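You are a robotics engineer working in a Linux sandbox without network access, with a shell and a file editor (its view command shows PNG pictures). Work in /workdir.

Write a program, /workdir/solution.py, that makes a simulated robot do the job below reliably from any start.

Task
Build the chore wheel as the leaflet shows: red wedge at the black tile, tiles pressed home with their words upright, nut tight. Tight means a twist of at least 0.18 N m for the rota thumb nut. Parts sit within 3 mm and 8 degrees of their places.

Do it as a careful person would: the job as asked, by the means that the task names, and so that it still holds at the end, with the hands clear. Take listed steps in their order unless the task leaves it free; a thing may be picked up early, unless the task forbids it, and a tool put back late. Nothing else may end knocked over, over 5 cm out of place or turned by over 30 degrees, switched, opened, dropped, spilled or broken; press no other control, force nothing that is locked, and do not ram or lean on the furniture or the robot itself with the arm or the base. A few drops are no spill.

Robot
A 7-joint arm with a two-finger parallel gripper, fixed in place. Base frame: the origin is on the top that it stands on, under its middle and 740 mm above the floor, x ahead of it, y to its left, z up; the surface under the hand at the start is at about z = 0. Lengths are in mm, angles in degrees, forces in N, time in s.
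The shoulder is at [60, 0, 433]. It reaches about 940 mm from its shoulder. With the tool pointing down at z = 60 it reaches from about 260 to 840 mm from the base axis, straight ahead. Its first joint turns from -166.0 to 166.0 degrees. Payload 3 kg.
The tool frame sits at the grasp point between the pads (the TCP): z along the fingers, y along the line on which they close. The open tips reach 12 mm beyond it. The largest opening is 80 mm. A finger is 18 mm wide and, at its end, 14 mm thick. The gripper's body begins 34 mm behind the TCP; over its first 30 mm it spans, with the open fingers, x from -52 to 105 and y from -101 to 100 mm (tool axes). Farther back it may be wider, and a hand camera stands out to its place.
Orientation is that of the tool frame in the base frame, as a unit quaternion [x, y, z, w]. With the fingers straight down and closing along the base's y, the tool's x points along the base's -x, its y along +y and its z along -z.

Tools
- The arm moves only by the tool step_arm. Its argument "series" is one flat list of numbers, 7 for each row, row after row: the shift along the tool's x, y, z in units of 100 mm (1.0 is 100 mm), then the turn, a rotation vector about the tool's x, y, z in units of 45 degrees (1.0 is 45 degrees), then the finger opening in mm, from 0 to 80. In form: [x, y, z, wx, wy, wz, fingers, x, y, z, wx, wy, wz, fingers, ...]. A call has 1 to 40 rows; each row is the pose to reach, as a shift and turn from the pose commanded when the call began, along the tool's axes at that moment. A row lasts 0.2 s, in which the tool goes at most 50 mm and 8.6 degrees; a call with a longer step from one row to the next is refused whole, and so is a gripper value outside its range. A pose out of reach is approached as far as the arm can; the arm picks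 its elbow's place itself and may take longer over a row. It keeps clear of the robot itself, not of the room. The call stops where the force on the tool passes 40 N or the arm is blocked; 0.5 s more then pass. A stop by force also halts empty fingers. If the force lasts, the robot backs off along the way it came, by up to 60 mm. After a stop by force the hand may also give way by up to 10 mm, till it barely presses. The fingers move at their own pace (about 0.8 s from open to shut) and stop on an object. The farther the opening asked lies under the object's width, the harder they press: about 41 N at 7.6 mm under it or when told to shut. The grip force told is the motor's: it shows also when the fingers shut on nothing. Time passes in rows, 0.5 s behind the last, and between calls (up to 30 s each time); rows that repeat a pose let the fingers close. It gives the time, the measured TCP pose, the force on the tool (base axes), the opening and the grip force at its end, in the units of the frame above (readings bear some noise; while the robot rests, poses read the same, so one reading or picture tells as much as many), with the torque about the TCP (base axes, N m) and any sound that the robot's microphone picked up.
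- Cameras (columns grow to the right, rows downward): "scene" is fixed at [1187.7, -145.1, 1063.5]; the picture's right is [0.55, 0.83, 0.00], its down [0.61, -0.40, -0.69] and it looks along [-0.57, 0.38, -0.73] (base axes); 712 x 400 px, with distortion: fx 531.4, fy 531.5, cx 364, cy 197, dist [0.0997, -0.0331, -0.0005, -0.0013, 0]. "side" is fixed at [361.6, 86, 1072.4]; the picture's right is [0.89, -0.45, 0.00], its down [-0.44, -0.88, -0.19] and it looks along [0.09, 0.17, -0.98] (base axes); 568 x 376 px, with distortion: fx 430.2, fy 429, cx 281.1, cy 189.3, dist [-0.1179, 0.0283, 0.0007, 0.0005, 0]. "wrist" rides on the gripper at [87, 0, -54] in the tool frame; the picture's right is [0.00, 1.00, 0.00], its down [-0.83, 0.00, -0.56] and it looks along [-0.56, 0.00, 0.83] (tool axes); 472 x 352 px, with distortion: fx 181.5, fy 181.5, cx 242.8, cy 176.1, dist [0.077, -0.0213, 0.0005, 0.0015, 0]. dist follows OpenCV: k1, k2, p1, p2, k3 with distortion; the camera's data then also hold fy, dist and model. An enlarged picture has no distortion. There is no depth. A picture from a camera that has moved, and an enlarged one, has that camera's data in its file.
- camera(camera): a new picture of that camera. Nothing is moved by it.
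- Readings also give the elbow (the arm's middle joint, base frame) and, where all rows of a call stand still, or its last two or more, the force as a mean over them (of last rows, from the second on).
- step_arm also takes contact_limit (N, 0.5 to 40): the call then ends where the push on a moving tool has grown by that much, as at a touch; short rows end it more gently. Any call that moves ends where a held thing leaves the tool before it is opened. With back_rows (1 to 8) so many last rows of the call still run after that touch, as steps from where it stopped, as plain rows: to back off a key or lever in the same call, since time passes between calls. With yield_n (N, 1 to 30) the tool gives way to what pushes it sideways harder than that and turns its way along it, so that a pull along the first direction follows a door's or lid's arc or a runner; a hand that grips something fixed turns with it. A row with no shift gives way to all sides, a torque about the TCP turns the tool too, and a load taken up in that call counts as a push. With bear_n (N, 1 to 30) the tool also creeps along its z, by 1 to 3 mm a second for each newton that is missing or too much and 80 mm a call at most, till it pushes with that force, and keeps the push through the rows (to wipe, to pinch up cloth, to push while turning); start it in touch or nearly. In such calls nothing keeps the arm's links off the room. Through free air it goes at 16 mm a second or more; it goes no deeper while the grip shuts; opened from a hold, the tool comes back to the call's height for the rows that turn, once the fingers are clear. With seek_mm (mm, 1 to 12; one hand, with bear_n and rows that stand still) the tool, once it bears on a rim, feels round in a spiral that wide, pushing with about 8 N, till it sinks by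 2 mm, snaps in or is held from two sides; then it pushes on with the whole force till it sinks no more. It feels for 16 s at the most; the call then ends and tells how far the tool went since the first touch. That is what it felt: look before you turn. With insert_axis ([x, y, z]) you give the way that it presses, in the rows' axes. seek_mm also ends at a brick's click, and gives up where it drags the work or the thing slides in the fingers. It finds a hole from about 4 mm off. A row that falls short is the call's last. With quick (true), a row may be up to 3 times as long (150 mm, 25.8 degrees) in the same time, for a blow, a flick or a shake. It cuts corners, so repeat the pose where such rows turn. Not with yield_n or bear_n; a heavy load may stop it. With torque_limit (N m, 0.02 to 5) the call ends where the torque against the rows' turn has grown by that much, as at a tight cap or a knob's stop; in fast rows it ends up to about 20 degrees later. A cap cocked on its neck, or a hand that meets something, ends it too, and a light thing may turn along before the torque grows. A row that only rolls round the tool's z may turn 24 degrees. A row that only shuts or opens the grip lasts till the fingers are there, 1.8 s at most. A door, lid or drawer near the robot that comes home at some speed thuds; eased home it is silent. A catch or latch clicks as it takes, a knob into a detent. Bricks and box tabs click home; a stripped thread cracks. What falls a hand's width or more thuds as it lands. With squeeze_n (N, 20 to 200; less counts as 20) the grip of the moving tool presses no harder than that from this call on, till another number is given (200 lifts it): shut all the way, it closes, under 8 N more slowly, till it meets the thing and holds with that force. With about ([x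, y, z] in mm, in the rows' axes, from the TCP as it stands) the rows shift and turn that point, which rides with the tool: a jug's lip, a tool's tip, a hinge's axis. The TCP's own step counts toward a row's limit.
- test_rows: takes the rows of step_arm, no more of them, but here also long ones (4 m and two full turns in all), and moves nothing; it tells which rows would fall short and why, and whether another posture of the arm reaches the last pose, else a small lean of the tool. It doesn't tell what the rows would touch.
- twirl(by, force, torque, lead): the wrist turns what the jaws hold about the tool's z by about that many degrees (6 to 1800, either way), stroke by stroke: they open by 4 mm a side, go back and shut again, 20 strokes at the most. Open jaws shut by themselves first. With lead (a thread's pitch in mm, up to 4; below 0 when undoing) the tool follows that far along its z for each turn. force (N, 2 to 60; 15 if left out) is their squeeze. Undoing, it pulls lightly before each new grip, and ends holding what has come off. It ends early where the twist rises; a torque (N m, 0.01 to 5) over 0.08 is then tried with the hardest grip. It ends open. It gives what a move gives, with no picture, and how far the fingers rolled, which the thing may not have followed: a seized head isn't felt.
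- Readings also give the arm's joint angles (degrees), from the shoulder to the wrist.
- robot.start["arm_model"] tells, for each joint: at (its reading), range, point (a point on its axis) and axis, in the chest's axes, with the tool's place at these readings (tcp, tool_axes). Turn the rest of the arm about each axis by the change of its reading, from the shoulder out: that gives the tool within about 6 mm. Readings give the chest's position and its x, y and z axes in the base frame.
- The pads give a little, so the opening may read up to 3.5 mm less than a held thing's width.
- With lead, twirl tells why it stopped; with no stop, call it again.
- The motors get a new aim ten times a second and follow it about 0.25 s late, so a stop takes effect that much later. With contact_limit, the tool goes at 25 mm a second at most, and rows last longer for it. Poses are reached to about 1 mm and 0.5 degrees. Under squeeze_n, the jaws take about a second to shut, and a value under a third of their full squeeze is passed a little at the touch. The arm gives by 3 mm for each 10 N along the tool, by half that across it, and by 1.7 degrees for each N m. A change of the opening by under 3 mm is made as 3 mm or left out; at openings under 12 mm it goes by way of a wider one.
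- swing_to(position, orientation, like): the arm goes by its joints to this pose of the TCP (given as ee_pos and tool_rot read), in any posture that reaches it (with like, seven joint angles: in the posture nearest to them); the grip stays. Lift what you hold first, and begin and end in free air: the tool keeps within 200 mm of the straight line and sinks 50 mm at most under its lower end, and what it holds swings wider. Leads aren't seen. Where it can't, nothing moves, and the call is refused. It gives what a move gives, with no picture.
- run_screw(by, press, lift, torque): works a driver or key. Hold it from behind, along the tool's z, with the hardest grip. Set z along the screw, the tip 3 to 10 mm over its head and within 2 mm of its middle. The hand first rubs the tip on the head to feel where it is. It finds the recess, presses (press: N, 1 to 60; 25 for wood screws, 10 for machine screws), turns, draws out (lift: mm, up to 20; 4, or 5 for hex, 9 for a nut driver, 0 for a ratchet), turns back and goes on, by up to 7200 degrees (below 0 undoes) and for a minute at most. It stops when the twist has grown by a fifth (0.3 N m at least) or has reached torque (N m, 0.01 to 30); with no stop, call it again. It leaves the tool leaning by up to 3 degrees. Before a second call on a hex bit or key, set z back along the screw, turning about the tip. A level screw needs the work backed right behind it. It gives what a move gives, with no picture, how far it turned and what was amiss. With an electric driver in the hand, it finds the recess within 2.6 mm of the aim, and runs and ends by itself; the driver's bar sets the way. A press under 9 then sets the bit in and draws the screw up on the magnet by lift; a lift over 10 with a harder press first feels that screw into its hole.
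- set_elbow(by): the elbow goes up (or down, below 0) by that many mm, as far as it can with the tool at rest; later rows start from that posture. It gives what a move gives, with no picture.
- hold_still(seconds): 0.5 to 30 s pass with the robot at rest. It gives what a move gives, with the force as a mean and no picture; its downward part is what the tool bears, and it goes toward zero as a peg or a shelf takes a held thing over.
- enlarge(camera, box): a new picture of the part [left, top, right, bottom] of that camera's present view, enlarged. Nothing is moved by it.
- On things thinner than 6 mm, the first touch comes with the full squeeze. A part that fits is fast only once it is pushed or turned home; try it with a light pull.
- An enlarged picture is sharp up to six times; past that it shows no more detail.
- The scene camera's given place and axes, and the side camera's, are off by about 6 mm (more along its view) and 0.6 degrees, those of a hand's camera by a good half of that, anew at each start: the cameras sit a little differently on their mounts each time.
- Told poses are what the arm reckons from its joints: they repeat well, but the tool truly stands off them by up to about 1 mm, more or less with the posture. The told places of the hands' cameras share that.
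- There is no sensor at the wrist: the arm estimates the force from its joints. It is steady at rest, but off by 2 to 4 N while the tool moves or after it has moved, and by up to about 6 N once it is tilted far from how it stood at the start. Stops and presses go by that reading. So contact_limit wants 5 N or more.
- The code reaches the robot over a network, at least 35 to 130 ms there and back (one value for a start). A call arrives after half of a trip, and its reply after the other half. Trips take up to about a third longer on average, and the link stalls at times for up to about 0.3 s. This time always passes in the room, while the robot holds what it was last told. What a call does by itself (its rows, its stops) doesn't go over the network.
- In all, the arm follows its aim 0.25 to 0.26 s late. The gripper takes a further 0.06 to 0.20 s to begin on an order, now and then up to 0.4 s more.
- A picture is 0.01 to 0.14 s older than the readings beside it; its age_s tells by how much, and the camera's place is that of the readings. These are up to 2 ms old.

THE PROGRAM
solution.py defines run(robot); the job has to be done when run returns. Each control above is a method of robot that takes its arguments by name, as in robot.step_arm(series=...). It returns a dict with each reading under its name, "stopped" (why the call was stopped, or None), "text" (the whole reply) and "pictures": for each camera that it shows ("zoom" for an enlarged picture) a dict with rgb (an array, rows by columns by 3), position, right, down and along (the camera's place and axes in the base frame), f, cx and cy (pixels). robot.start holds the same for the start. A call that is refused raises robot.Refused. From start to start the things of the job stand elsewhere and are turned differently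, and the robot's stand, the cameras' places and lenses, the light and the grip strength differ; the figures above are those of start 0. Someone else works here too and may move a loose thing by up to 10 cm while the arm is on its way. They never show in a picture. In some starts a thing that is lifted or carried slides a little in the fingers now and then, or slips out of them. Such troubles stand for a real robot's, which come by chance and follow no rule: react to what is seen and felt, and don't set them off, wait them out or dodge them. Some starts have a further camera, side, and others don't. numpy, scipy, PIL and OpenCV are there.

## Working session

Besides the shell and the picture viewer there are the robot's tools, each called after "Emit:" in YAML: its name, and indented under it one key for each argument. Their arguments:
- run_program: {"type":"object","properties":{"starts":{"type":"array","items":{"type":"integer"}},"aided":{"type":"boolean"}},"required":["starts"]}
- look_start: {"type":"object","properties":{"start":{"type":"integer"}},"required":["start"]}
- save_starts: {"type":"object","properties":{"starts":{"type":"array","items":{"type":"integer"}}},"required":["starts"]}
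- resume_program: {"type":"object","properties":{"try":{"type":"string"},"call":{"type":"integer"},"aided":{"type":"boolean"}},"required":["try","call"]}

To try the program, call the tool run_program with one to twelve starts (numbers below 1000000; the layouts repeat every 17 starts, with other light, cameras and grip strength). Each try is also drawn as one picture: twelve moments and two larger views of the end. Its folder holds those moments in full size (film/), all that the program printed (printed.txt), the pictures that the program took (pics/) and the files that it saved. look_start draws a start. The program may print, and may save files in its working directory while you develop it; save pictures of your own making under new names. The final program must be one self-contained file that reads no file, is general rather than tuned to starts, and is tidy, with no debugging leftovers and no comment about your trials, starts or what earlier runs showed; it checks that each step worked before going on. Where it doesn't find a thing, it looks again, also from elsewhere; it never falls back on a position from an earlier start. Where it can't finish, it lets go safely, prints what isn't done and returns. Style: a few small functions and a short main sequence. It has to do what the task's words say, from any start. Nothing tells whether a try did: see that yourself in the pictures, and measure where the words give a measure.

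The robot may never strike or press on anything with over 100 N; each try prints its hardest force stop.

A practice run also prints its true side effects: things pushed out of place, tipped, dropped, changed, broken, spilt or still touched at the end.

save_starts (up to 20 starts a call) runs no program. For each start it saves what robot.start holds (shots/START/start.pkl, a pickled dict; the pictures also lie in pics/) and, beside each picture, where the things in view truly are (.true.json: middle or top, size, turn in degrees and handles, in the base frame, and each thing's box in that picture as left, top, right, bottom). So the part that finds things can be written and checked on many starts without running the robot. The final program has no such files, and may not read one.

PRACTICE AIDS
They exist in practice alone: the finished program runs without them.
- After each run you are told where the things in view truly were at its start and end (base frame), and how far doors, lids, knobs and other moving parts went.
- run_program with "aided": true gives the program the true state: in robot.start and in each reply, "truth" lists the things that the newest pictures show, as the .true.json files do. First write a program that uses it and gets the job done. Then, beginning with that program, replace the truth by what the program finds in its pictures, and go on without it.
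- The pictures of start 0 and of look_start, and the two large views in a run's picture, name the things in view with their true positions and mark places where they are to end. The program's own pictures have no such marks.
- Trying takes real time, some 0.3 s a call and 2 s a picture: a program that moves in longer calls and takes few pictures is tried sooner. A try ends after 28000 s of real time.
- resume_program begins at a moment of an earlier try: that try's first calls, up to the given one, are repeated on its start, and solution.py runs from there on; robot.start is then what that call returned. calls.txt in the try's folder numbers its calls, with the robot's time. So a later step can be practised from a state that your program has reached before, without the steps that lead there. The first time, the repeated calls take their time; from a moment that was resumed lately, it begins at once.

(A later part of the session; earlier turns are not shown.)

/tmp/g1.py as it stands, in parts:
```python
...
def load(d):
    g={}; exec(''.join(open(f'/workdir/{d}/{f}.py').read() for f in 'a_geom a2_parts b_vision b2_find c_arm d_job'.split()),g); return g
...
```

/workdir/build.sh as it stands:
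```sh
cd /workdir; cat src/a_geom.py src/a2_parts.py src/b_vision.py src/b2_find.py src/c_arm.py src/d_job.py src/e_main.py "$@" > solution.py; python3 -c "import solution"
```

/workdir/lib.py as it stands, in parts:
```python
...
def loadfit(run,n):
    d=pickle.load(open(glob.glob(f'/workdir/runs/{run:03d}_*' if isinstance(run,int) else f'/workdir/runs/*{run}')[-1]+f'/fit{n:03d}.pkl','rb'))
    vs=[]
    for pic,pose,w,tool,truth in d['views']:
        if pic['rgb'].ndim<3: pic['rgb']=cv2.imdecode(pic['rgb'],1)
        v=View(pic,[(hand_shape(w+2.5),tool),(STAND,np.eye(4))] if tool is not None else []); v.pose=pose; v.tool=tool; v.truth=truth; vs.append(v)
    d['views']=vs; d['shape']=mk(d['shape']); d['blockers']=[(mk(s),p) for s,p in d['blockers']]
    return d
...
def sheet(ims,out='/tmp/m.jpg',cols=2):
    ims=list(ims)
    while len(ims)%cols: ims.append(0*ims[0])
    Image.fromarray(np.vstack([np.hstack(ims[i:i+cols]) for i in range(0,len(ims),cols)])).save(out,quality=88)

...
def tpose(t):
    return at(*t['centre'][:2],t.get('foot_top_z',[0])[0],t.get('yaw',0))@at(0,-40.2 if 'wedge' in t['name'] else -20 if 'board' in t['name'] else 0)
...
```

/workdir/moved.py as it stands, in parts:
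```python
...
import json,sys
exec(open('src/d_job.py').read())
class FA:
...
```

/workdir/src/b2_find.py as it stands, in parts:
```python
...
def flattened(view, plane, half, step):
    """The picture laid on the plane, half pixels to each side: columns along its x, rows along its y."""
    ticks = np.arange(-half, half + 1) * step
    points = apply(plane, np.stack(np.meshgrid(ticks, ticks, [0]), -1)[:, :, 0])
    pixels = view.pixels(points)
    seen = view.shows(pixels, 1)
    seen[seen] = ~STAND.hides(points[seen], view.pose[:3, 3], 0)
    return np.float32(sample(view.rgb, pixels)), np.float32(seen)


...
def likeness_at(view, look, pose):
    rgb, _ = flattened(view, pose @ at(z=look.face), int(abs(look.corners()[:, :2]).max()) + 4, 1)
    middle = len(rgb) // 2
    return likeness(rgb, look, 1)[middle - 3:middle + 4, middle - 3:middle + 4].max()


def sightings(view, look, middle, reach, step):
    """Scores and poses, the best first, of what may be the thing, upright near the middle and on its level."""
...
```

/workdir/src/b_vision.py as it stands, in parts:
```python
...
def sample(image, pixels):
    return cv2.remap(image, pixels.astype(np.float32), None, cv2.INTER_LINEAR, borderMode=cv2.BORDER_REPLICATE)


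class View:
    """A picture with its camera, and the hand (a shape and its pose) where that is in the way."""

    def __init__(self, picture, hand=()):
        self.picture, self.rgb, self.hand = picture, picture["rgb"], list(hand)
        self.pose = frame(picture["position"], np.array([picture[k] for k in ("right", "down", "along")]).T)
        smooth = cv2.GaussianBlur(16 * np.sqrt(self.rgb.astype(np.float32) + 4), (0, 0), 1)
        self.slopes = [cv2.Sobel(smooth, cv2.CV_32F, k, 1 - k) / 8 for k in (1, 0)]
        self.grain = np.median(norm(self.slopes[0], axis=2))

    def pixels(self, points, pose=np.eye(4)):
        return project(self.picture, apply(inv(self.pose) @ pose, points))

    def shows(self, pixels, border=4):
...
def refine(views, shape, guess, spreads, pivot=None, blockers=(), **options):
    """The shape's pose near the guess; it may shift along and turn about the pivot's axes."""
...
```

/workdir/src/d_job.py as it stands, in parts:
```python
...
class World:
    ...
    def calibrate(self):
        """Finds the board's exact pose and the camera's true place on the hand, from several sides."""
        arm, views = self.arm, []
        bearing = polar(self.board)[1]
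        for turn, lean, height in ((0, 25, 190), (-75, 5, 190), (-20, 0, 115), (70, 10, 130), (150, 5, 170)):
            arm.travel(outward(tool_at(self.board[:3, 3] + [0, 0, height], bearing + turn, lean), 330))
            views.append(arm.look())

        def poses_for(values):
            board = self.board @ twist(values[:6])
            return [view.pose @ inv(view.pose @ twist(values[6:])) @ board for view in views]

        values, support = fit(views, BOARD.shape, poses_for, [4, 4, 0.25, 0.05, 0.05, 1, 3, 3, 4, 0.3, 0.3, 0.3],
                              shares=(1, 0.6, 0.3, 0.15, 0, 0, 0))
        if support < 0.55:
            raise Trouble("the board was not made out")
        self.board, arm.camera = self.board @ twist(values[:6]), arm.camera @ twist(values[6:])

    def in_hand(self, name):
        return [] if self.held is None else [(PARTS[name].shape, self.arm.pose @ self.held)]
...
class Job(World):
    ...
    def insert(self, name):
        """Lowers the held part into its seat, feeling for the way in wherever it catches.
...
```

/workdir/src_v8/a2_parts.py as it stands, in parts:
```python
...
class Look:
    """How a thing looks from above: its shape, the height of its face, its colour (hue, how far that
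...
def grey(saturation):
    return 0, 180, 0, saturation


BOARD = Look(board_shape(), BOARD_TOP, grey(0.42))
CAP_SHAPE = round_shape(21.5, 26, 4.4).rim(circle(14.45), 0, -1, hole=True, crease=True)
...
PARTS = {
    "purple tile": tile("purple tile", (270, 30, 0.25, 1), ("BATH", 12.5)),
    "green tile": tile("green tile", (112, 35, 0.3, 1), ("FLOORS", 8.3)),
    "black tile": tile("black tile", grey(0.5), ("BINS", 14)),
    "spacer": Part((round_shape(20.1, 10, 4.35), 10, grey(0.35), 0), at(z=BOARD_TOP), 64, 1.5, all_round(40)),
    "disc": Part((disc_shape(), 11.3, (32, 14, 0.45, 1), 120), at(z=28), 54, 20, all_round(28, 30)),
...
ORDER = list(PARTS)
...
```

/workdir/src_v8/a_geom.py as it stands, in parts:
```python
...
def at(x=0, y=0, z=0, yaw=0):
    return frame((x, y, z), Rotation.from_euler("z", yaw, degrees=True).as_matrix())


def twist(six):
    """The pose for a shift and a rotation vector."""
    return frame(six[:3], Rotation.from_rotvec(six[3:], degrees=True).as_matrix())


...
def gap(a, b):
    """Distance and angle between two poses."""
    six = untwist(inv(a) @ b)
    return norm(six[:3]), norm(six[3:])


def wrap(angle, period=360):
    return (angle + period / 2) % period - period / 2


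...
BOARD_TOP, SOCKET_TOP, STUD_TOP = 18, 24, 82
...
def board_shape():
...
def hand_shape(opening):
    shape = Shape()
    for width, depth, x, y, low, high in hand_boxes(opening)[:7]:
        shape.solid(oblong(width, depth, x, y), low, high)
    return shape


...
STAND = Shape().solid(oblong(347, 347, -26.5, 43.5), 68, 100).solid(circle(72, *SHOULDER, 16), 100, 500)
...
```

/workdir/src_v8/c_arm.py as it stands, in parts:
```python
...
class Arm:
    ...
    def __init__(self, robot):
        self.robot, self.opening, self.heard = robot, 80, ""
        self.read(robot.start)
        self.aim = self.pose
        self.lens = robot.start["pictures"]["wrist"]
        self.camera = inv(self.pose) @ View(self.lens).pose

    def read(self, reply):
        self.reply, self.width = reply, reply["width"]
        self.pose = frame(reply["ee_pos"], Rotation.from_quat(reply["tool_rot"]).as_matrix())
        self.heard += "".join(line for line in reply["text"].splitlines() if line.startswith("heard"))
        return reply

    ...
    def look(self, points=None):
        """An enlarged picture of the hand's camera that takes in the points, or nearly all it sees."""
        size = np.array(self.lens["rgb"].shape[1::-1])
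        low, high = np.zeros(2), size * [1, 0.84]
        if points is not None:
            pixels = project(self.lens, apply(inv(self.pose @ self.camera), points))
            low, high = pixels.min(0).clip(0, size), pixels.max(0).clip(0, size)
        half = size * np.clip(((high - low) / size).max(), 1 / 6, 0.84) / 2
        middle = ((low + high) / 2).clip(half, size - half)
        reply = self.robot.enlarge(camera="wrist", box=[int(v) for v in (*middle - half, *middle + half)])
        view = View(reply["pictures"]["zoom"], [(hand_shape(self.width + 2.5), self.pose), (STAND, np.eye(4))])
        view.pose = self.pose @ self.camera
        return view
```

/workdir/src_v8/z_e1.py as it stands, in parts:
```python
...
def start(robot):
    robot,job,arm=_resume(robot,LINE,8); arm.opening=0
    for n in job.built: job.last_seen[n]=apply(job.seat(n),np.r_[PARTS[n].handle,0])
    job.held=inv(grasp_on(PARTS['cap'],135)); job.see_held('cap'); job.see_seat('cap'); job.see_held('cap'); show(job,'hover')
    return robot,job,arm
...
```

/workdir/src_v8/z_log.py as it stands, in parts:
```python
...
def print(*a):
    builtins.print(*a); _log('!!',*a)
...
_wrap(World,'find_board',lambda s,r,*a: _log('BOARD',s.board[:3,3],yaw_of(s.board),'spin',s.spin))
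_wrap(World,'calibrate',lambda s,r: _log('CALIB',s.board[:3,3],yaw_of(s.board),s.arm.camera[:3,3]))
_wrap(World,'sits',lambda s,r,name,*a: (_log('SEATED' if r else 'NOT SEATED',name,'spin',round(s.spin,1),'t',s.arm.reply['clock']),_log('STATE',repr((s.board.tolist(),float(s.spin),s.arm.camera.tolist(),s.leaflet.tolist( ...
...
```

Emit:
save_starts:
  starts: [1039,1040,1041,1042,1043,1044,1045,1046,1047,1048,1049,1050,1051,1052,1053,1054,1055,1056,1057,1058]

```text
shots/1039: start.pkl, pics/000_scene.true.json, pics/000_wrist.true.json, pics/000_side.true.json
shots/1040: start.pkl, pics/000_scene.true.json, pics/000_wrist.true.json, pics/000_side.true.json
shots/1041: start.pkl, pics/000_scene.true.json, pics/000_wrist.true.json, pics/000_side.true.json
shots/1042: start.pkl, pics/000_scene.true.json, pics/000_wrist.true.json, pics/000_side.true.json
shots/1043: start.pkl, pics/000_scene.true.json, pics/000_wrist.true.json, pics/000_side.true.json
shots/1044: start.pkl, pics/000_scene.true.json, pics/000_wrist.true.json, pics/000_side.true.json
shots/1045: start.pkl, pics/000_scene.true.json, pics/000_wrist.true.json, pics/000_side.true.json
shots/1046: start.pkl, pics/000_scene.true.json, pics/000_wrist.true.json, pics/000_side.true.json
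shots/1047: start.pkl, pics/000_scene.true.json, pics/000_wrist.true.json, pics/000_side.true.json
shots/1048: start.pkl, pics/000_scene.true.json, pics/000_wrist.true.json, pics/000_side.true.json
shots/1049: start.pkl, pics/000_scene.true.json, pics/000_wrist.true.json, pics/000_side.true.json
shots/1050: start.pkl, pics/000_scene.true.json, pics/000_wrist.true.json, pics/000_side.true.json
shots/1051: start.pkl, pics/000_scene.true.json, pics/000_wrist.true.json, pics/000_side.true.json
shots/1052: start.pkl, pics/000_scene.true.json, pics/000_wrist.true.json, pics/000_side.true.json
shots/1053: start.pkl, pics/000_scene.true.json, pics/000_wrist.true.json, pics/000_side.true.json
shots/1054: start.pkl, pics/000_scene.true.json, pics/000_wrist.true.json, pics/000_side.true.json
shots/1055: start.pkl, pics/000_scene.true.json, pics/000_wrist.true.json, pics/000_side.true.json
shots/1056: start.pkl, pics/000_scene.true.json, pics/000_wrist.true.json, pics/000_side.true.json
shots/1057: start.pkl, pics/000_scene.true.json, pics/000_wrist.true.json, pics/000_side.true.json
shots/1058: start.pkl, pics/000_scene.true.json, pics/000_wrist.true.json, pics/000_side.true.json
```

```bash
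cd /workdir; cat > t62.py <<'EOF'
from lib import *
import sys
cam=sys.argv[1]
ims=[]
for n in [122]+list(range(1000,1059)):
    im=np.array(Image.open(f'shots/{n}/pics/000_{cam}.png').convert('RGB')); im=cv2.resize(im,(180,124),interpolation=cv2.INTER_AREA)
    cv2.putText(im,str(n),(2,12),0,.45,(0,255,255),1); ims.append(im)
sheet(ims,out=f'/tmp/m_{cam}.jpg',cols=8)
EOF
python3 t62.py wrist; python3 t62.py scene; ls shots | wc -l
```

```text
77
```

View /tmp/m_wrist.jpg

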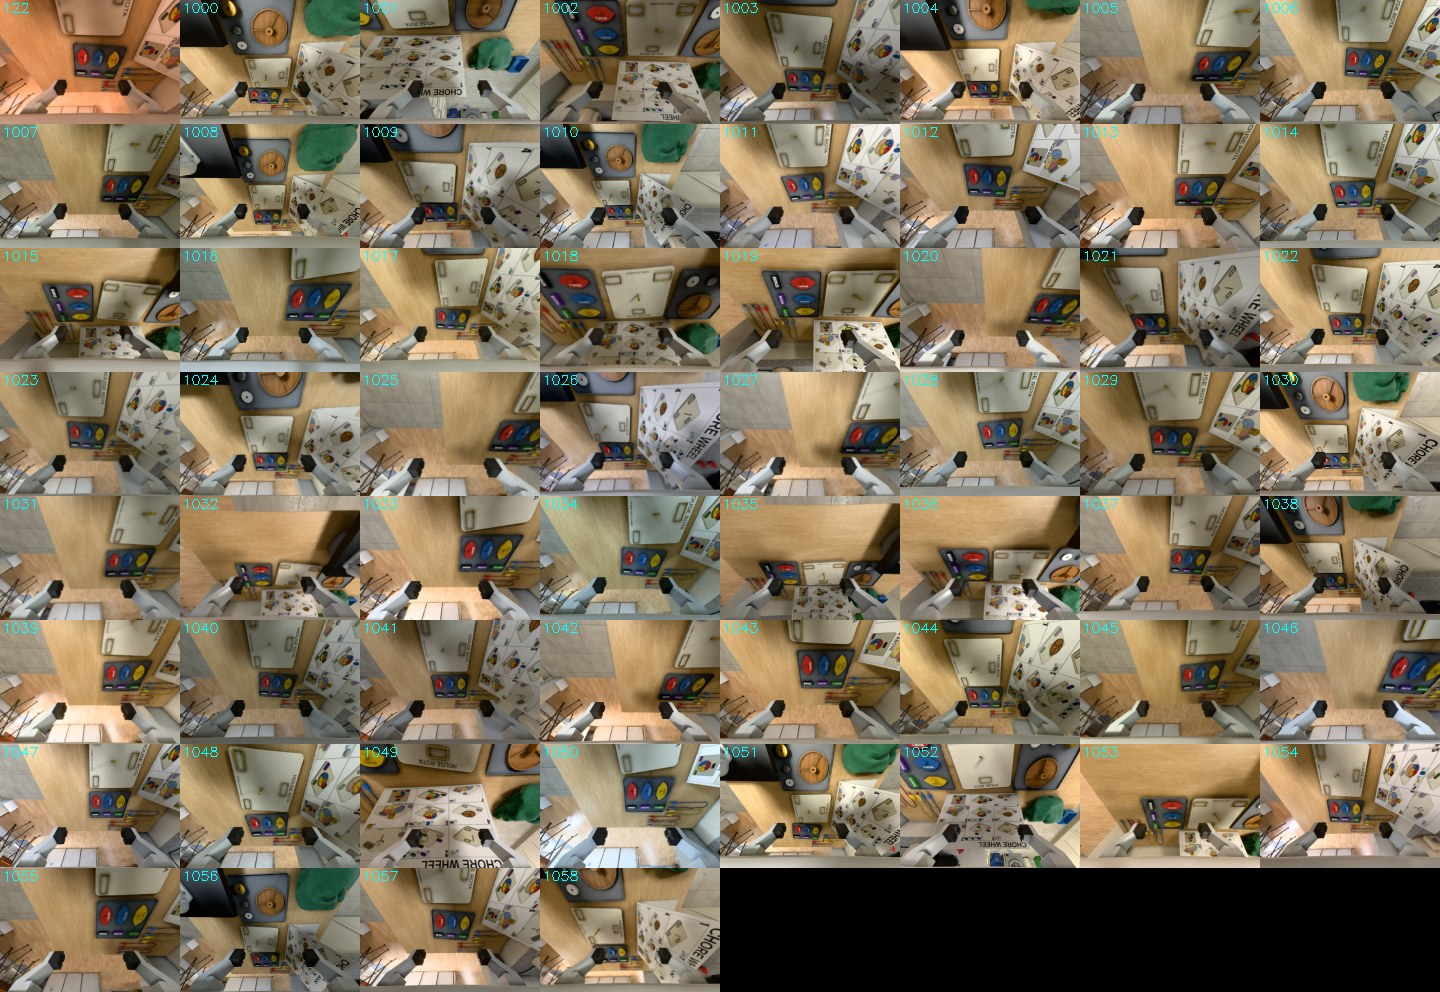

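View /tmp/m_scene.jpg

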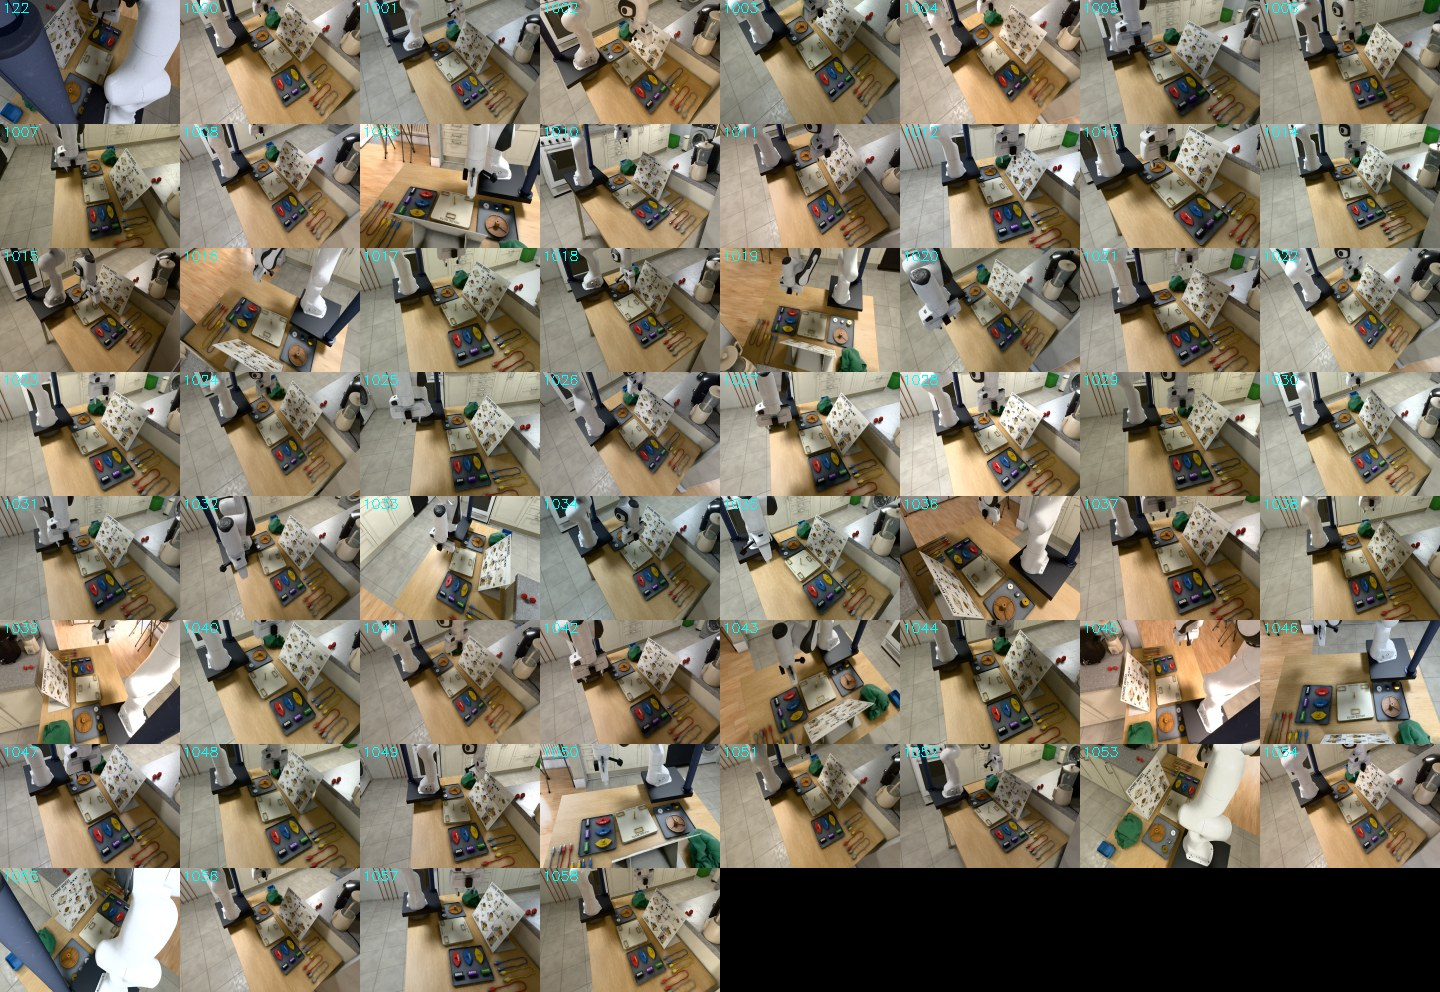

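```bash
cd /workdir; cat > t63.py <<'EOF'
from lib import *
import json, re, os
from multiprocessing import Pool
R=pickle.load(open('/tmp/cols.pkl','rb'))
def hsv(c): return cv2.cvtColor(np.float32(c)[None,None],cv2.COLOR_RGB2HSV)[0,0]
T=np.array([1.01,1,0.87])
for p in ORDER:
    a,b=[],[]
    for name,out in R:
        bs=[np.median(c,0) for n,k,c in out if n=='board' and len(c)]
        if not bs: continue
        g=T*bs[0][1]/bs[0]
        for n,k,c in out:
            if n==p and len(c): m=np.median(c,0); a.append(hsv(m)); b.append(hsv(m*g))
    for x in (a,b):
        x=np.array(x); h=wrap(x[:,0]-PARTS[p].colour[0])
        print(p,len(x),'hue',np.percentile(h,[0,2,50,98,100]),'sat',np.percentile(x[:,1],[0,2,50,98,100]),PARTS[p].colour)
for name,out in R:
    bs=np.array([np.median(c,0) for n,k,c in out if n=='board' and len(c)])
    if len(bs)>2: print(name,(bs[:,0]/bs[:,1]).round(2)[:6],(bs[:,2]/bs[:,1]).round(2)[:6],bs[:6,1])
EOF
python3 t63.py
cat > t64.py <<'EOF'
from lib import *
import json, os
from multiprocessing import Pool
def one(n):
    st=pickle.load(open(f'shots/{n}/start.pkl','rb')); v=View(st['pictures']['scene'])
    tr=json.load(open(f'shots/{n}/pics/000_scene.true.json')); tr=tr if isinstance(tr,list) else tr.get('things',tr)
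    t=[t for t in tr if t['name']=='rota board']
    if not t: return n,None
    P=tpose(t[0]); out=[]
    for sat in (0.42,1):
        BOARD.colour=grey(sat)
        gs=[refine([v],BOARD.shape,g,[4,4,5,.3,.3,2]) for _,g in sightings(v,BOARD,np.array([200,0,0]),900,4)]
        gs=sorted(gs,key=lambda g:-g[1])[:3]
        out.append(next((k for k,g in enumerate(gs) if norm(g[0][:2,3]-P[:2,3])<50),9))
    return n,out
with Pool(2) as p: print(p.map(one,[122]+list(range(1000,1059))))
EOF
time python3 t64.py
```

```text
purple tile 72 hue [-12.67 -11.88  -2.71   4.02   7.36] sat [0.41 0.42 0.54 0.64 0.65] (270, 30, 0.25, 1)
purple tile 72 hue [-10.05  -8.95  -4.25   1.71   2.26] sat [0.43 0.45 0.55 0.63 0.65] (270, 30, 0.25, 1)
green tile 93 hue [-30.77 -28.86  -2.99  11.91  13.36] sat [0.41 0.43 0.56 0.71 0.73] (112, 35, 0.3, 1)
green tile 93 hue [-13.41  -9.13  -0.89   6.9    7.99] sat [0.4  0.41 0.56 0.68 0.7 ] (112, 35, 0.3, 1)
black tile 93 hue [-180.   -180.     22.22  168.32  173.33] sat [0.01 0.02 0.15 0.49 0.5 ] (0, 180, 0, 0.5)
black tile 93 hue [-177.51 -172.24   36.02  176.01  179.51] sat [0.03 0.03 0.13 0.32 0.42] (0, 180, 0, 0.5)
spacer 93 hue [-180.   -180.     60.    175.71  176.  ] sat [0.02 0.03 0.07 0.21 0.36] (0, 180, 0, 0.35)
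spacer 93 hue [ 42.34  49.13  68.84 120.94 173.39] sat [0.03 0.03 0.06 0.16 0.34] (0, 180, 0, 0.35)
disc 111 hue [-9.56 -9.23  0.61  3.6   4.43] sat [0.52 0.53 0.69 0.84 0.89] (32, 14, 0.45, 1)
disc 111 hue [-1.14 -1.    0.98  3.22  3.33] sat [0.49 0.53 0.67 0.83 0.89] (32, 14, 0.45, 1)
blue wedge 97 hue [-3.31 -1.8   1.57  5.03  5.67] sat [0.47 0.47 0.72 0.8  0.81] (211, 18, 0.5, 1)
blue wedge 97 hue [-0.67 -0.25  1.54  4.37  4.8 ] sat [0.66 0.66 0.73 0.79 0.8 ] (211, 18, 0.5, 1)
yellow wedge 95 hue [-3.77 -3.19 -0.68  2.37  3.77] sat [0.87 0.89 0.94 0.98 0.98] (50, 12, 0.65, 1)
yellow wedge 95 hue [-2.95 -2.63 -0.87  0.26  0.88] sat [0.88 0.9  0.94 0.97 0.98] (50, 12, 0.65, 1)
red wedge 93 hue [-3.02 -2.08  3.12  5.59  6.03] sat [0.67 0.68 0.79 0.87 0.87] (2, 16, 0.5, 1)
red wedge 93 hue [-1.04 -0.44  2.78  5.04  5.71] sat [0.68 0.7  0.77 0.85 0.87] (2, 16, 0.5, 1)
cap 131 hue [-11.38 -11.19   0.67   4.01   5.33] sat [0.13 0.27 0.98 0.99 1.  ] (44, 16, 0.4, 1)
cap 131 hue [-4.38 -1.05  0.74  2.6   4.44] sat [0.1  0.22 0.98 0.99 1.  ] (44, 16, 0.4, 1)
nut 139 hue [-180.   -180.     49.41  161.2   173.33] sat [0.   0.01 0.1  0.48 0.49] (0, 180, 0, 0.45)
nut 139 hue [-167.67 -161.35   54.41  165.73  174.86] sat [0.02 0.03 0.09 0.27 0.33] (0, 180, 0, 0.45)
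038_start61 [1.03 1.03 1.03] [0.88 0.89 0.88] [165. 187. 182.]
038_start65 [1.04 1.04 1.04] [0.83 0.82 0.83] [142. 136. 144.]
040_start26 [1.08 1.08 1.09 1.08 1.08 1.09] [0.82 0.8  0.8  0.79 0.79 0.79] [173.  147.  138.  149.  133.  142.5]
048_start89 [0.97 0.97 0.96] [0.95 0.95 0.95] [153. 159. 165.]
060_start112 [0.92 0.93 0.92 0.93] [0.92 0.92 0.92 0.93] [144.  138.  160.5 135. ]
068_start116 [0.99 0.99 0.99] [0.92 0.92 0.93] [125. 140. 125.]
068_start122 [1.34 1.34 1.34 1.34 1.34 1.34] [0.74 0.74 0.74 0.74 0.74 0.74] [147. 136. 140. 136. 137. 134.]
068_start125 [0.99 0.99 0.99 0.99 0.99 0.99] [0.9  0.9  0.9  0.9  0.9  0.89] [171. 175. 156. 166. 164. 159.]
[(122, [0, 0]), (1000, [0, 0]), (1001, [0, 0]), (1002, [0, 0]), (1003, [0, 0]), (1004, [0, 0]), (1005, [0, 0]), (1006, [0, 0]), (1007, [0, 0]), (1008, [0, 0]), (1009, [0, 0]), (1010, [0, 0]), (1011, [0, 0]), (1012, [0, 0]), (1013, [0, 0]), (1014, [0, 0]), (1015, [0, 0]), (1016, [0, 0]), (1017, [0, 0]), (1018, [9, 9]), (1019, [0, 0]), (1020, [0, 0]), (1021, [0, 0]), (1022, [0, 0]), (1023, [0, 0]), (1024, [0, 0]), (1025, [0, 0]), (1026, [0, 0]), (1027, [0, 0]), (1028, [0, 0]), (1029, [0, 0]), (1030, [0, 0]), (1031, [0, 0]), (1032, [0, 0]), (1033, [0, 0]), (1034, [0, 0]), (1035, [0, 0]), (1036, [0, 0]), (1037, [0, 0]), (1038, [0, 0]), (1039, [0, 0]), (1040, [0, 0]), (1041, [0, 0]), (1042, [0, 0]), (1043, [0, 0]), (1044, [0, 0]), (1045, [0, 0]), (1046, [0, 0]), (1047, [0, 0]), (1048, [0, 0]), (1049, [0, 0]), (1050, [0, 0]), (1051, [0, 0]), (1052, [0, 0]), (1053, [0, 0]), (1054, [0, 0]), (1055, [0, 0]), (1056, [0, 0]), (1057, [0, 0]), (1058, [0, 0])]
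real	6m8.495s
user	11m28.969s
sys	0m3.544s
```

```bash
cd /workdir; python3 - <<'EOF'
import sys; sys.path.insert(0,'/workdir'); from sub import sub
sub('a2_parts.py','BOARD = Look(board_shape(), BOARD_TOP, grey(0.42))','BOARD = Look(board_shape(), BOARD_TOP, grey(1))\nBOARD_TINT = np.array([1.01, 1, 0.87])')
sub('b_vision.py','''    """A picture with its camera, and the hand (a shape and its pose) where that is in the way."""

    def __init__(self, picture, hand=()):
        self.picture, self.rgb, self.hand = picture, picture["rgb"], list(hand)
''','''    """A picture with its camera, the shapes that are in the way with their poses, and its colours' gains."""

    def __init__(self, picture, hand=(), gains=1):
        self.picture, self.rgb, self.hand, self.gains = picture, picture["rgb"], list(hand), gains
''')
sub('b2_find.py','''    return np.float32(sample(view.rgb, pixels)), np.float32(seen)
''','''    return np.float32(sample(view.rgb, pixels) * view.gains), np.float32(seen)


def white_balance(view, board):
    """The gains that take the camera's colour cast out, going by the board's face."""
    rgb, seen = flattened(view, board @ at(z=BOARD_TOP), 45, 2)
    colour = np.median(rgb[seen > 0], 0) + 1
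    return view.gains * BOARD_TINT * colour[1] / colour
''')
sub('c_arm.py','self.robot, self.opening, self.heard = robot, 80, ""','self.robot, self.opening, self.heard, self.gains = robot, 80, "", 1')
sub('c_arm.py','''        view = View(reply["pictures"]["zoom"], [(hand_shape(self.width + 2.5), self.pose), (STAND, np.eye(4))])
''','''        hand = [(hand_shape(self.width + 2.5), self.pose), (STAND, np.eye(4))]
        view = View(reply["pictures"]["zoom"], hand, self.gains)
''')
sub('d_job.py','''"""Finds the board's exact pose and the camera's true place on the hand, from several sides."""''','''"""Finds the board's exact pose, and the camera's true place on the hand and its colours, from several sides."""''')
sub('d_job.py','''arm.camera @ twist(values[6:])
''','''arm.camera @ twist(values[6:])
        arm.gains = white_balance(views[0], self.board)
''')
sub('z_log.py',"s.arm.camera[:3,3]))","s.arm.camera[:3,3],s.arm.gains))")
EOF
awk 'length>120' src/[a-e]*.py
cat > t65.py <<'EOF'
from lib import *
import re, os, sys
from multiprocessing import Pool
def one(d):
    name=d.split('/')[-1]
    L=open(d+'/log.txt').read().split('\n'); out=[]; last=None; g=None; first=None
    for i,l in enumerate(L):
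        m=re.match(r'  \[(\d+)\] (\S+)',l)
        if m: last=int(m[1]); who=m[2]
        if l.startswith('BOARD') and g is None:
            f=loadfit(name,last); v=f['views'][0]; g=white_balance(v,f['result'][0])
            s=sightings(v,BOARD,f['result'][0][:3,3]*[1,1,0],300,2.5)
            first=[round(gap(p,f['result'][0])[0]) for _,p in s][:2],[round(float(a),2) for a,p in s][:2]
        m2=re.match(r'(NOT )?SEEN ([a-z ]+) \[',l)
        if m2 and last<80:
            f=loadfit(name,last); v=f['views'][0]; P=PARTS[m2[2]]; r=[]
            for v.gains in (1,g): r.append(max(likeness_at(v,P,f['result'][0]@at(yaw=y)) for y in ((0,180) if P.word else (0,))))
            out.append((m2[2],not m2[1],last,f['result'][1],*r))
    return name,first,out
ds=[d for d in sorted(glob.glob('runs/*')) if os.path.exists(d+'/log.txt') and os.path.exists(d+'/fit005.pkl')]
by={}
for d in ds:
    if 'start' in d and 'sure' in open(d+'/log.txt').read() and 'CALIB' in open(d+'/log.txt').read(): by[int(d.split('start')[1].split('_')[0])]=d
with Pool(2) as p: R=p.map(one,list(by.values()))
print([(n[-3:],f) for n,f,o in R if f[0][0]>10], min(f[1][0]-f[1][1] for n,f,o in R if len(f[1])>1))
for p in ORDER:
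    a=np.array([x[-2:] for n,f,o in R for x in o if x[0]==p and x[1]]); print(p,len(a),np.sort(a[:,0])[:5],np.sort(a[:,1])[:5])
print([(n,x) for n,f,o in R for x in o if not x[1] and x[3]>.55 and x[-1]>.58>x[-2]])
EOF
time python3 t65.py
```

```text
[('102', ([12, 146], [0.65, 0.36]))] 0.24999999999999994
purple tile 72 [0.75 0.76 0.76 0.77 0.77] [0.76 0.76 0.76 0.78 0.78]
green tile 84 [0.77 0.78 0.79 0.79 0.8 ] [0.78 0.78 0.79 0.8  0.8 ]
black tile 84 [0.75 0.77 0.77 0.77 0.78] [0.75 0.77 0.78 0.78 0.78]
spacer 80 [1. 1. 1. 1. 1.] [1. 1. 1. 1. 1.]
disc 83 [1. 1. 1. 1. 1.] [1. 1. 1. 1. 1.]
blue wedge 67 [0.71 0.73 0.74 1.   1.  ] [1. 1. 1. 1. 1.]
yellow wedge 39 [1. 1. 1. 1. 1.] [1. 1. 1. 1. 1.]
red wedge 43 [1. 1. 1. 1. 1.] [1. 1. 1. 1. 1.]
cap 44 [1. 1. 1. 1. 1.] [0.86 0.93 1.   1.   1.  ]
nut 46 [0.96 0.97 1.   1.   1.  ] [1. 1. 1. 1. 1.]
[('034_start57', ('nut', False, 10, np.float64(0.5775165519400549), np.float32(0.5765042), np.float32(0.66029835)))]
real	1m11.145s
user	2m17.730s
sys	0m0.870s
```

```bash
cd /workdir; grep -n -v '^    ' runs/068_start125/log.txt | grep -n -E 'spacer|nut|disc|cap|!!|BOARD' | cut -c1-170 | head -50
```

```text
7:7:BOARD [295.19 281.45   0.  ] -2.693445446286962 spin 0
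11:11:SEEN disc [  4.5 365.1   4.2] 0 0 sure 0.92 like 1.00
13:13:SEEN spacer [ 72.6 238.1   3.6] 0 0 sure 0.97 like 1.00
15:15:SEEN cap [-63.5 237.9   3.6] -1 0 sure 0.92 like 1.00
17:17:SEEN nut [  4.6 237.4   3.8] -1 0 sure 0.65 like 1.00
20:20:NOT SEEN nut [  9.7 220.7   2.8] 0 0 sure 0.00 like 1.00
84:122:GRASP spacer yaw 90 lean 47 40 [238.45  86.96  19.38  90.14] t 200.1
86:124:SEEN spacer [ 72.8 238.4   4.2] 0 0 sure 0.99 like 1.00
87:128:!! spacer - the fingers met something
90:133:BOARD [296.47 280.67   0.01] -2.7775010913595293 spin 0
93:136:SEEN spacer [ 47.9 255.5   3.9] 0 0 sure 0.97 like 1.00
95:138:SEEN nut [  4.7 238.7   3.1] 1 0 sure 0.73 like 1.00
96:139:!! spacer - there is no way to take hold of it
99:144:BOARD [296.4  280.3    0.01] -2.732054729454224 spin 0
102:147:SEEN disc [  4.4 365.4   4.3] 0 0 sure 0.87 like 1.00
104:149:SEEN spacer [ 47.4 255.6   4. ] 0 0 sure 0.96 like 1.00
106:151:SEEN cap [-63.5 238.2   3.8] 0 0 sure 0.94 like 1.00
108:153:SEEN nut [  4.3 238.6   3.2] -1 0 sure 0.76 like 1.00
109:154:!! spacer - there is no way to take hold of it
112:159:BOARD [296.56 280.23   0.01] -2.7842645316096815 spin 0
115:162:SEEN disc [  4.8 365.2   4.1] 0 0 sure 0.88 like 1.00
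117:164:SEEN spacer [ 47.9 255.5   4. ] 0 0 sure 0.95 like 1.00
119:166:SEEN cap [-62.9 238.    3.7] 0 0 sure 0.94 like 1.00
121:168:SEEN nut [  4.8 238.5   2.9] -1 0 sure 0.73 like 1.00
124:171:NOT SEEN nut [-129.3  448.7    3. ] -1 0 sure 0.00 like 1.00
125:172:!! spacer - there is no way to take hold of it
128:177:BOARD [296.38 280.27   0.01] -2.703288125624254 spin 0
131:180:SEEN disc [  4.8 364.9   4. ] 0 0 sure 0.88 like 1.00
133:182:SEEN spacer [ 47.7 255.2   4. ] 0 0 sure 0.96 like 1.00
135:184:SEEN cap [-63.2 237.8   3.8] 0 0 sure 0.94 like 1.00
137:186:SEEN nut [  4.5 238.2   3.1] -1 0 sure 0.74 like 1.00
140:189:NOT SEEN nut [-126.2  450.     3.8] 0 0 sure 0.00 like 1.00
141:190:!! spacer - there is no way to take hold of it
144:195:BOARD [296.38 280.39   0.01] -2.7371668118156403 spin 0
147:198:SEEN disc [  4.5 365.1   4.2] 0 0 sure 0.87 like 1.00
149:200:SEEN spacer [ 47.4 255.4   4. ] 0 0 sure 0.96 like 1.00
151:202:SEEN cap [-63.6 238.1   3.8] 0 0 sure 0.94 like 1.00
153:204:SEEN nut [  4.2 238.4   3.1] -2 0 sure 0.74 like 1.00
154:205:!! spacer - there is no way to take hold of it
157:210:BOARD [297.04 280.32   0.01] -2.672231838955582 spin 0
160:213:SEEN disc [  4.2 365.1   4.2] 0 0 sure 0.87 like 1.00
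162:215:SEEN spacer [ 47.1 255.4   3.9] 1 0 sure 0.96 like 1.00
164:217:SEEN cap [-63.8 238.1   3.8] 0 0 sure 0.94 like 1.00
166:219:SEEN nut [  4.  238.4   3.2] 0 0 sure 0.75 like 1.00
167:220:!! spacer - there is no way to take hold of it
170:225:BOARD [296.43 281.12   0.01] -2.727192863905955 spin 0
173:228:SEEN disc [  4.7 365.3   4.2] 0 0 sure 0.87 like 1.00
175:230:SEEN spacer [ 47.6 255.6   3.9] 0 0 sure 0.96 like 1.00
177:232:SEEN cap [-63.3 238.2   3.8] 0 0 sure 0.95 like 1.00
179:234:SEEN nut [  4.5 238.5   3.1] -1 0 sure 0.72 like 1.00
```

```bash
cd /workdir; sed -n 118,140p runs/068_start125/log.txt | cut -c1-260; grep -n -i 'spacer' runs/068_start125/printed.txt | head -3; grep -n -B3 -A12 'STAND' src/a_geom.py | head -90
```

```text
    grip<let_go [300.9 379.6  99.2] F [-0.1, 1.1, -2.2] w 80.0 j [-1, 3, 9, -32] t 200.1 
  [54] see_board<see_seat<sits [ 0.15 -1.69 -0.17 -0.1  -0.   -0.02] 0.72
  [55] shows_seated<sits<is_home [-0.11 -0.11  0.78  1.5   0.12 -0.05] 0.94
SEATED black tile spin 0 t 200.1
GRASP spacer yaw 90 lean 47 40 [238.45  86.96  19.38  90.14] t 200.1
  [56] examine<recognise<pick [ 0.14  0.32  0.62 -0.01 -0.   -0.23] 0.99
SEEN spacer [ 72.8 238.4   4.2] 0 0 sure 0.99 like 1.00
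    feel<pick [ 73.3 248.2  29.1] F [-2.4, 0.0, -1.1] w 50.9 j [0, -2, 46, 0] t 209.3 stopped in row 5: touch
    feel<pick [ 72.9 247.6  28.9] F [-1.7, 0.8, -1.6] w 50.9 j [0, -2, 45, 0] t 210.3 stopped in row 2: touch
    pick [ 72.9 247.7  28.9] F [-1.7, 0.9, -1.8] w 50.9 j [0, -2, 45, 0] t 211.5 
!! spacer - the fingers met something
    back_out<recover [ 72.9 247.7  28.9] F [-1.7, 0.9, -1.7] w 50.9 j [0, -2, 45, 0] t 212.6 
    unwind<recover [ 74.7 320.1 164.9] F [-1.0, 1.6, -1.4] w 50.9 j [3, -2, 7, 1] t 217.6 
OVERLOOK [296.41 281.31   0.  ] True t 223.4
  [57] find_board<recover [ 0.09  1.86  0.46 -0.02 -0.02  0.22] 0.7
BOARD [296.47 280.67   0.01] -2.7775010913595293 spin 0
OVERLOOK [ 72.77 238.44   0.  ] True t 230.2
  [58] examine<survey<find [-0.84  0.52  0.92 -0.    0.    0.44] 0.97
SEEN spacer [ 47.9 255.5   3.9] 0 0 sure 0.97 like 1.00
  [59] examine<survey<find [-2.11 -1.27  0.1  -0.    0.02  0.77] 0.73
SEEN nut [  4.7 238.7   3.1] 1 0 sure 0.73 like 1.00
!! spacer - there is no way to take hold of it
    back_out<recover [ 74.6 303.8 299.8] F [0.3, 1.7, -0.9] w 80.0 j [3, 0, 69, 0] t 232.2 
1:spacer - the fingers met something
2:spacer - there is no way to take hold of it
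3:spacer - there is no way to take hold of it
221-
222-
223-SHOULDER = np.array([60, 0])
224:STAND = Shape().solid(oblong(347, 347, -26.5, 43.5), 68, 100).solid(circle(72, *SHOULDER, 16), 100, 500)
225-LEAFLET = Shape().add(Shape().solid(oblong(560, 200, 0, 100), 0, 310), twist([0, 165, 0, -29, 0, 0]))
```

```bash
cd /workdir; cat moved.py; sed -n 150,222p src/a_geom.py; cat chk.py; ls runs/068_start125 | grep -v fit; ls runs | tr '\n' ' '
```

```text
from lib import *
import json,sys
exec(open('src/d_job.py').read())
class FA:
    camera=np.array([[0,-0.8253,-0.5648,87],[1,0,0,0],[0,-0.5648,0.8253,-54],[0,0,0,1.]])
    hidden_share=Arm.hidden_share
def layout(s):
    T={}
    for f in glob.glob(f'shots/{s}/pics/*.true.json'):
        for t in json.load(open(f))['things']: T[t['name']]=t
    d=T['rota disc']; T['grey disc tray']=dict(name='grey disc tray',centre=apply(at(*d['centre'][:2],0,d['yaw']),np.array([0,-45,6.])),size=[240,260,12],yaw=d['yaw'])
    return T
def make(s,name):
    T=layout(s); job=Job(FA()); P={NAMES[k]:tpose(t) for k,t in T.items() if k in NAMES}
    job.board=job.leaflet=P['board']; k=list(PARTS).index(name); job.built=list(PARTS)[:k]
    job.loose={n:P[n] for n in list(PARTS)[k:] if n in P}
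    return job,T
def foot(n,pose):
    return apply(pose,PARTS[n].shape.edges[:,:3])
def samples(job,T,name,rng,count):
    p0=job.loose[name]; trays=[t for k,t in T.items() if k in('grey piece tray','grey disc tray')]
    tray=min(trays,key=lambda t:norm(np.array(t['centre'][:2])-p0[:2,3])); tp=at(*tray['centre'][:2],0,tray['yaw'])
    out=[]
    for _ in range(400):
        d=rng.choice([30,30,45,60,80]); a=rng.uniform(0,6.283); p=at(d*np.cos(a),d*np.sin(a))@p0
        f=foot(name,p)
        if (abs(apply(inv(tp),f)[:,:2])>np.array(tray['size'][:2])/2-6).any(): continue
        if any(PARTS[n].shape.distance(apply(inv(q),f))<5 for n,q in job.loose.items() if n!=name): continue
        out.append(p)
        if len(out)==count: break
    return out
def options(name):
    part=PARTS[name]
    return [(grasp_on(part, yaw, lean), width) for yaw, width in part.grips for lean in ((42, 47) if name == "spacer" else (0, 20, 33, 40, 47))]
def one(a):
    s,name=a; job,T=make(s,name); rng=np.random.default_rng(s)
    if name not in job.loose: return s,name,[],[]
    try: S=samples(job,T,name,rng,30)
    except ValueError: return s,name,[],[]
    res=[]
    for p in S:
        job.loose[name]=p
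        res.append(any(job.clearance(p@g,w+10,name)>0 for g,w in options(name)))
    return s,name,res,[p[:2,3].round().tolist() for p,r in zip(S,res) if not r]
if __name__=='__main__':
    from multiprocessing import Pool
    import collections
    tot=collections.defaultdict(list)
    for s,name,res,bad in Pool(2).imap(one,[(s,n) for s in (0,2,3,4,6,12,13,15,16) for n in ('spacer','disc','cap','nut')]):
        tot[name]+=res
        if bad: print(s,name,bad)
    print({k:f'{len(v)-sum(v)}/{len(v)}' for k,v in tot.items()})
    print({k:(t['centre'],t['size']) for k,t in layout(9).items() if 'tray' in k})
        """The places and directions of the edge points that show from there."""
        points, directions, face, other, crease, bevel = np.split(self.edges, [3, 6, 9, 12, 13], axis=1)
        first, second = (((eye - points) * normal).sum(1, keepdims=True) for normal in (face, other))
        shown = ((first * second < 0) | (first > 0) & (crease > 0))[:, 0]
        shown[shown] = ~self.hides(points[shown], eye, -0.3)
        inward = np.where(first * second > 0, (face + other) / 2, np.where(abs(first) > abs(second), face, other))
        return (points - bevel * inward)[shown], directions[shown]


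BOARD_TOP, SOCKET_TOP, STUD_TOP = 18, 24, 82
SOCKETS = {"purple tile": (-94, -70), "green tile": (94, -70), "black tile": (0, 97)}
KNOB_RADIUS = 35.5


def board_shape():
    shape = Shape().prism(oblong(263.4, 243.4, 0, 20, 14), 0, BOARD_TOP, 7, crease=False)
    for x, y in SOCKETS.values():
        for outline, hole in ((oblong(62.1, 30, x, y), False), (oblong(57.3, 25.5, x, y), True)):
            shape.rim(outline, SOCKET_TOP, 1, 3, hole).rim(outline, BOARD_TOP, -1, 3, hole)
        for side in (-1, 1):
            shape.solid(oblong(62.1, 2.25, x, y + side * 13.875), BOARD_TOP, SOCKET_TOP)
            shape.solid(oblong(2.4, 30, x + side * 29.85, y), BOARD_TOP, SOCKET_TOP)
    return shape.prism(circle(3.75, corners=24), BOARD_TOP, STUD_TOP - 0.5, 1.5, crease=False)


def disc_shape():
    shape = Shape().rim(circle(70, corners=72), 11.3, 1, 6, crease=True)
    shape.rim(circle(70, corners=72), 0, -1, 6).solid(circle(70), 0, 5.8)
    shape.rim(circle(66.2, corners=72), 11.3, 1, 6, hole=True, crease=True)
    for yaw in (0, 120, 240):
        shape.prism(oblong(3, 52, 0, -40) @ at(yaw=yaw)[:2, :2].T, 5.8, 11.2, 3)
    shape.prism(circle(14.05, corners=24), 5.8, 38.2)
    return shape.rim(circle(4.25, corners=16), 38.2, 1, hole=True, crease=True)


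def wedge_shape():
    angles = np.radians(np.linspace(31.3, 148.7, 13))
    outline = np.vstack([65.55 * np.c_[np.cos(angles), np.sin(angles)], [-22.8, 14.85], [22.8, 14.85]])
    return Shape().prism(outline, 0, 10).prism(circle(6.6, 0, KNOB_RADIUS, 20), 10, 26)


def round_shape(radius, height, hole=0):
    shape = Shape().prism(circle(radius), 0, height)
    return shape.rim(circle(hole, corners=24), height, 1, hole=True, crease=True) if hole else shape


def hand_boxes(opening):
    """Fingers, palm, back plate, camera and wrist: width, depth, x, y, low, high in tool axes."""
    fingers = [box for side in (-1, 1) for box in (
        (18, 14.5, 0, side * (opening / 2 + 7.25), -6, 12),
        (20, 14, 0, side * (opening / 2 + 14), -14, -6),
        (21, 16, 0, side * (opening / 2 + 19), -34, -14))]
    return fingers + [(42, 200, 0, 0, -55, -34), (62, 204, 0, 0, -130, -55), (24, 38, -40, 0, -98, -58),
                      (16, 30, 82, 0, -84, -57), (24, 30, 101, 0, -78, -46), (92, 92, 0, 0, -290, -130)]


def hand_points(opening):
    grids = []
    for width, depth, x, y, low, high in hand_boxes(opening):
        spans = (x - width / 2, x + width / 2), (y - depth / 2, y + depth / 2), (low, high)
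        step = 4.5 if depth < 20 else 12 if low > -140 else 40
        ticks = [np.linspace(a, b, int((b - a) / step) + 2) for a, b in spans]
        grids.append(np.stack(np.meshgrid(*ticks), -1).reshape(-1, 3))
    return np.vstack(grids)


def hand_shape(opening):
    shape = Shape()
    for width, depth, x, y, low, high in hand_boxes(opening)[:7]:
        shape.solid(oblong(width, depth, x, y), low, high)
    return shape


# chk.py rundir... : insert heights and events per part
import re,sys
for d in sys.argv[1:]:
    L=open(f'runs/{d}/log.txt').read().split('\n'); out=[]
    for l in L:
        if l.startswith('GRASP'):
            m=re.match(r'GRASP (.*) yaw (\S+) lean (\S+)',l); out.append(f'| {m.group(1)[:3]}{m.group(1)[-2:]}/{m.group(3)}')
        m=re.match(r'\s+(feel<insert|insert)\S* \[([^\]]*)\]',l)
        if m:
            v=[float(x) for x in m.group(2).split()]
            s=('S' if m.group(1)=='insert' else '')+f'{v[2]:.1f}'
            if not(out and s[0]!='S' and re.match(r'-?\d',out[-1]) and abs(float(out[-1])-v[2])<0.5): out.append(s)
        m=re.search(r'fingers rolled: (\d+)',l)
        if m: out.append('tw'+m.group(1)+('R' if 'rose' in l else ''))
        if l.startswith('!!'): out.append('<<'+l[3:40]+'>>')
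        if l.startswith('NOT SEATED'): out.append('['+l[:16]+']')
        if l.startswith('NOT SEEN'): out.append('?')
        if l.startswith('TIGHT'): out.append('spin '+l.split()[-1])
    print(d,' '.join(out))
calls.txt
film
film.png
log.txt
pics
printed.txt
solution.py
state.txt
006_start4 009_start4 010_start2 011_start2 012_start2 013_start2 014_start0 015_start0 016_start0 017_start0 018_start17 018_start18 018_start19 018_start20 018_start21 018_start22 018_start23 018_start24 018_start25 018_start29 018_start32 018_start33 019_start17 019_start21 019_start22 019_start23 019_start25 019_start26 019_start27 019_start28 019_start30 019_start31 019_start32 019_start33 020_start34 020_start46 021_start46 022_start46 023_start46 024_start46 025_start46 026_start46 027_start46 028_start46 029_start36 029_start38 029_start49 029_start50 030_start36 031_start36 032_start36 033_start36 034_start52 034_start54 034_start56 034_start57 034_start58 034_start59 035_start58 036_start58 037_start59 038_start60 038_start61 038_start62 038_start64 038_start65 038_start69 039_start26 039_start30 039_start60 040_start26 040_start30 040_start40 041_start63 041_start66 041_start67 041_start68 041_start70 041_start72 041_start74 041_start81 042_start70 043_start70 044_start70 045_start70 046_start70 047_start70 048_start82 048_start83 048_start84 048_start85 048_start86 048_start87 048_start88 048_start89 049_start88 050_start88 051_start70 052_start70 053_start70 054_start70 055_start70 056_start70 057_start70 058_start100 058_start101 058_start90 058_start91 058_start92 058_start93 058_start94 058_start95 058_start96 058_start97 058_start98 058_start99 059_start88 059_start96 060_start102 060_start103 060_start104 060_start105 060_start106 060_start107 060_start108 060_start109 060_start110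 060_start111 060_start112 060_start113 061_start109 061_start111 061_start94 062_start109 063_start109 064_start109 065_start109 066_start109 067_start109 068_start114 068_start115 068_start116 068_start117 068_start118 068_start119 068_start120 068_start121 068_start122 068_start123 068_start124 068_start125 
```

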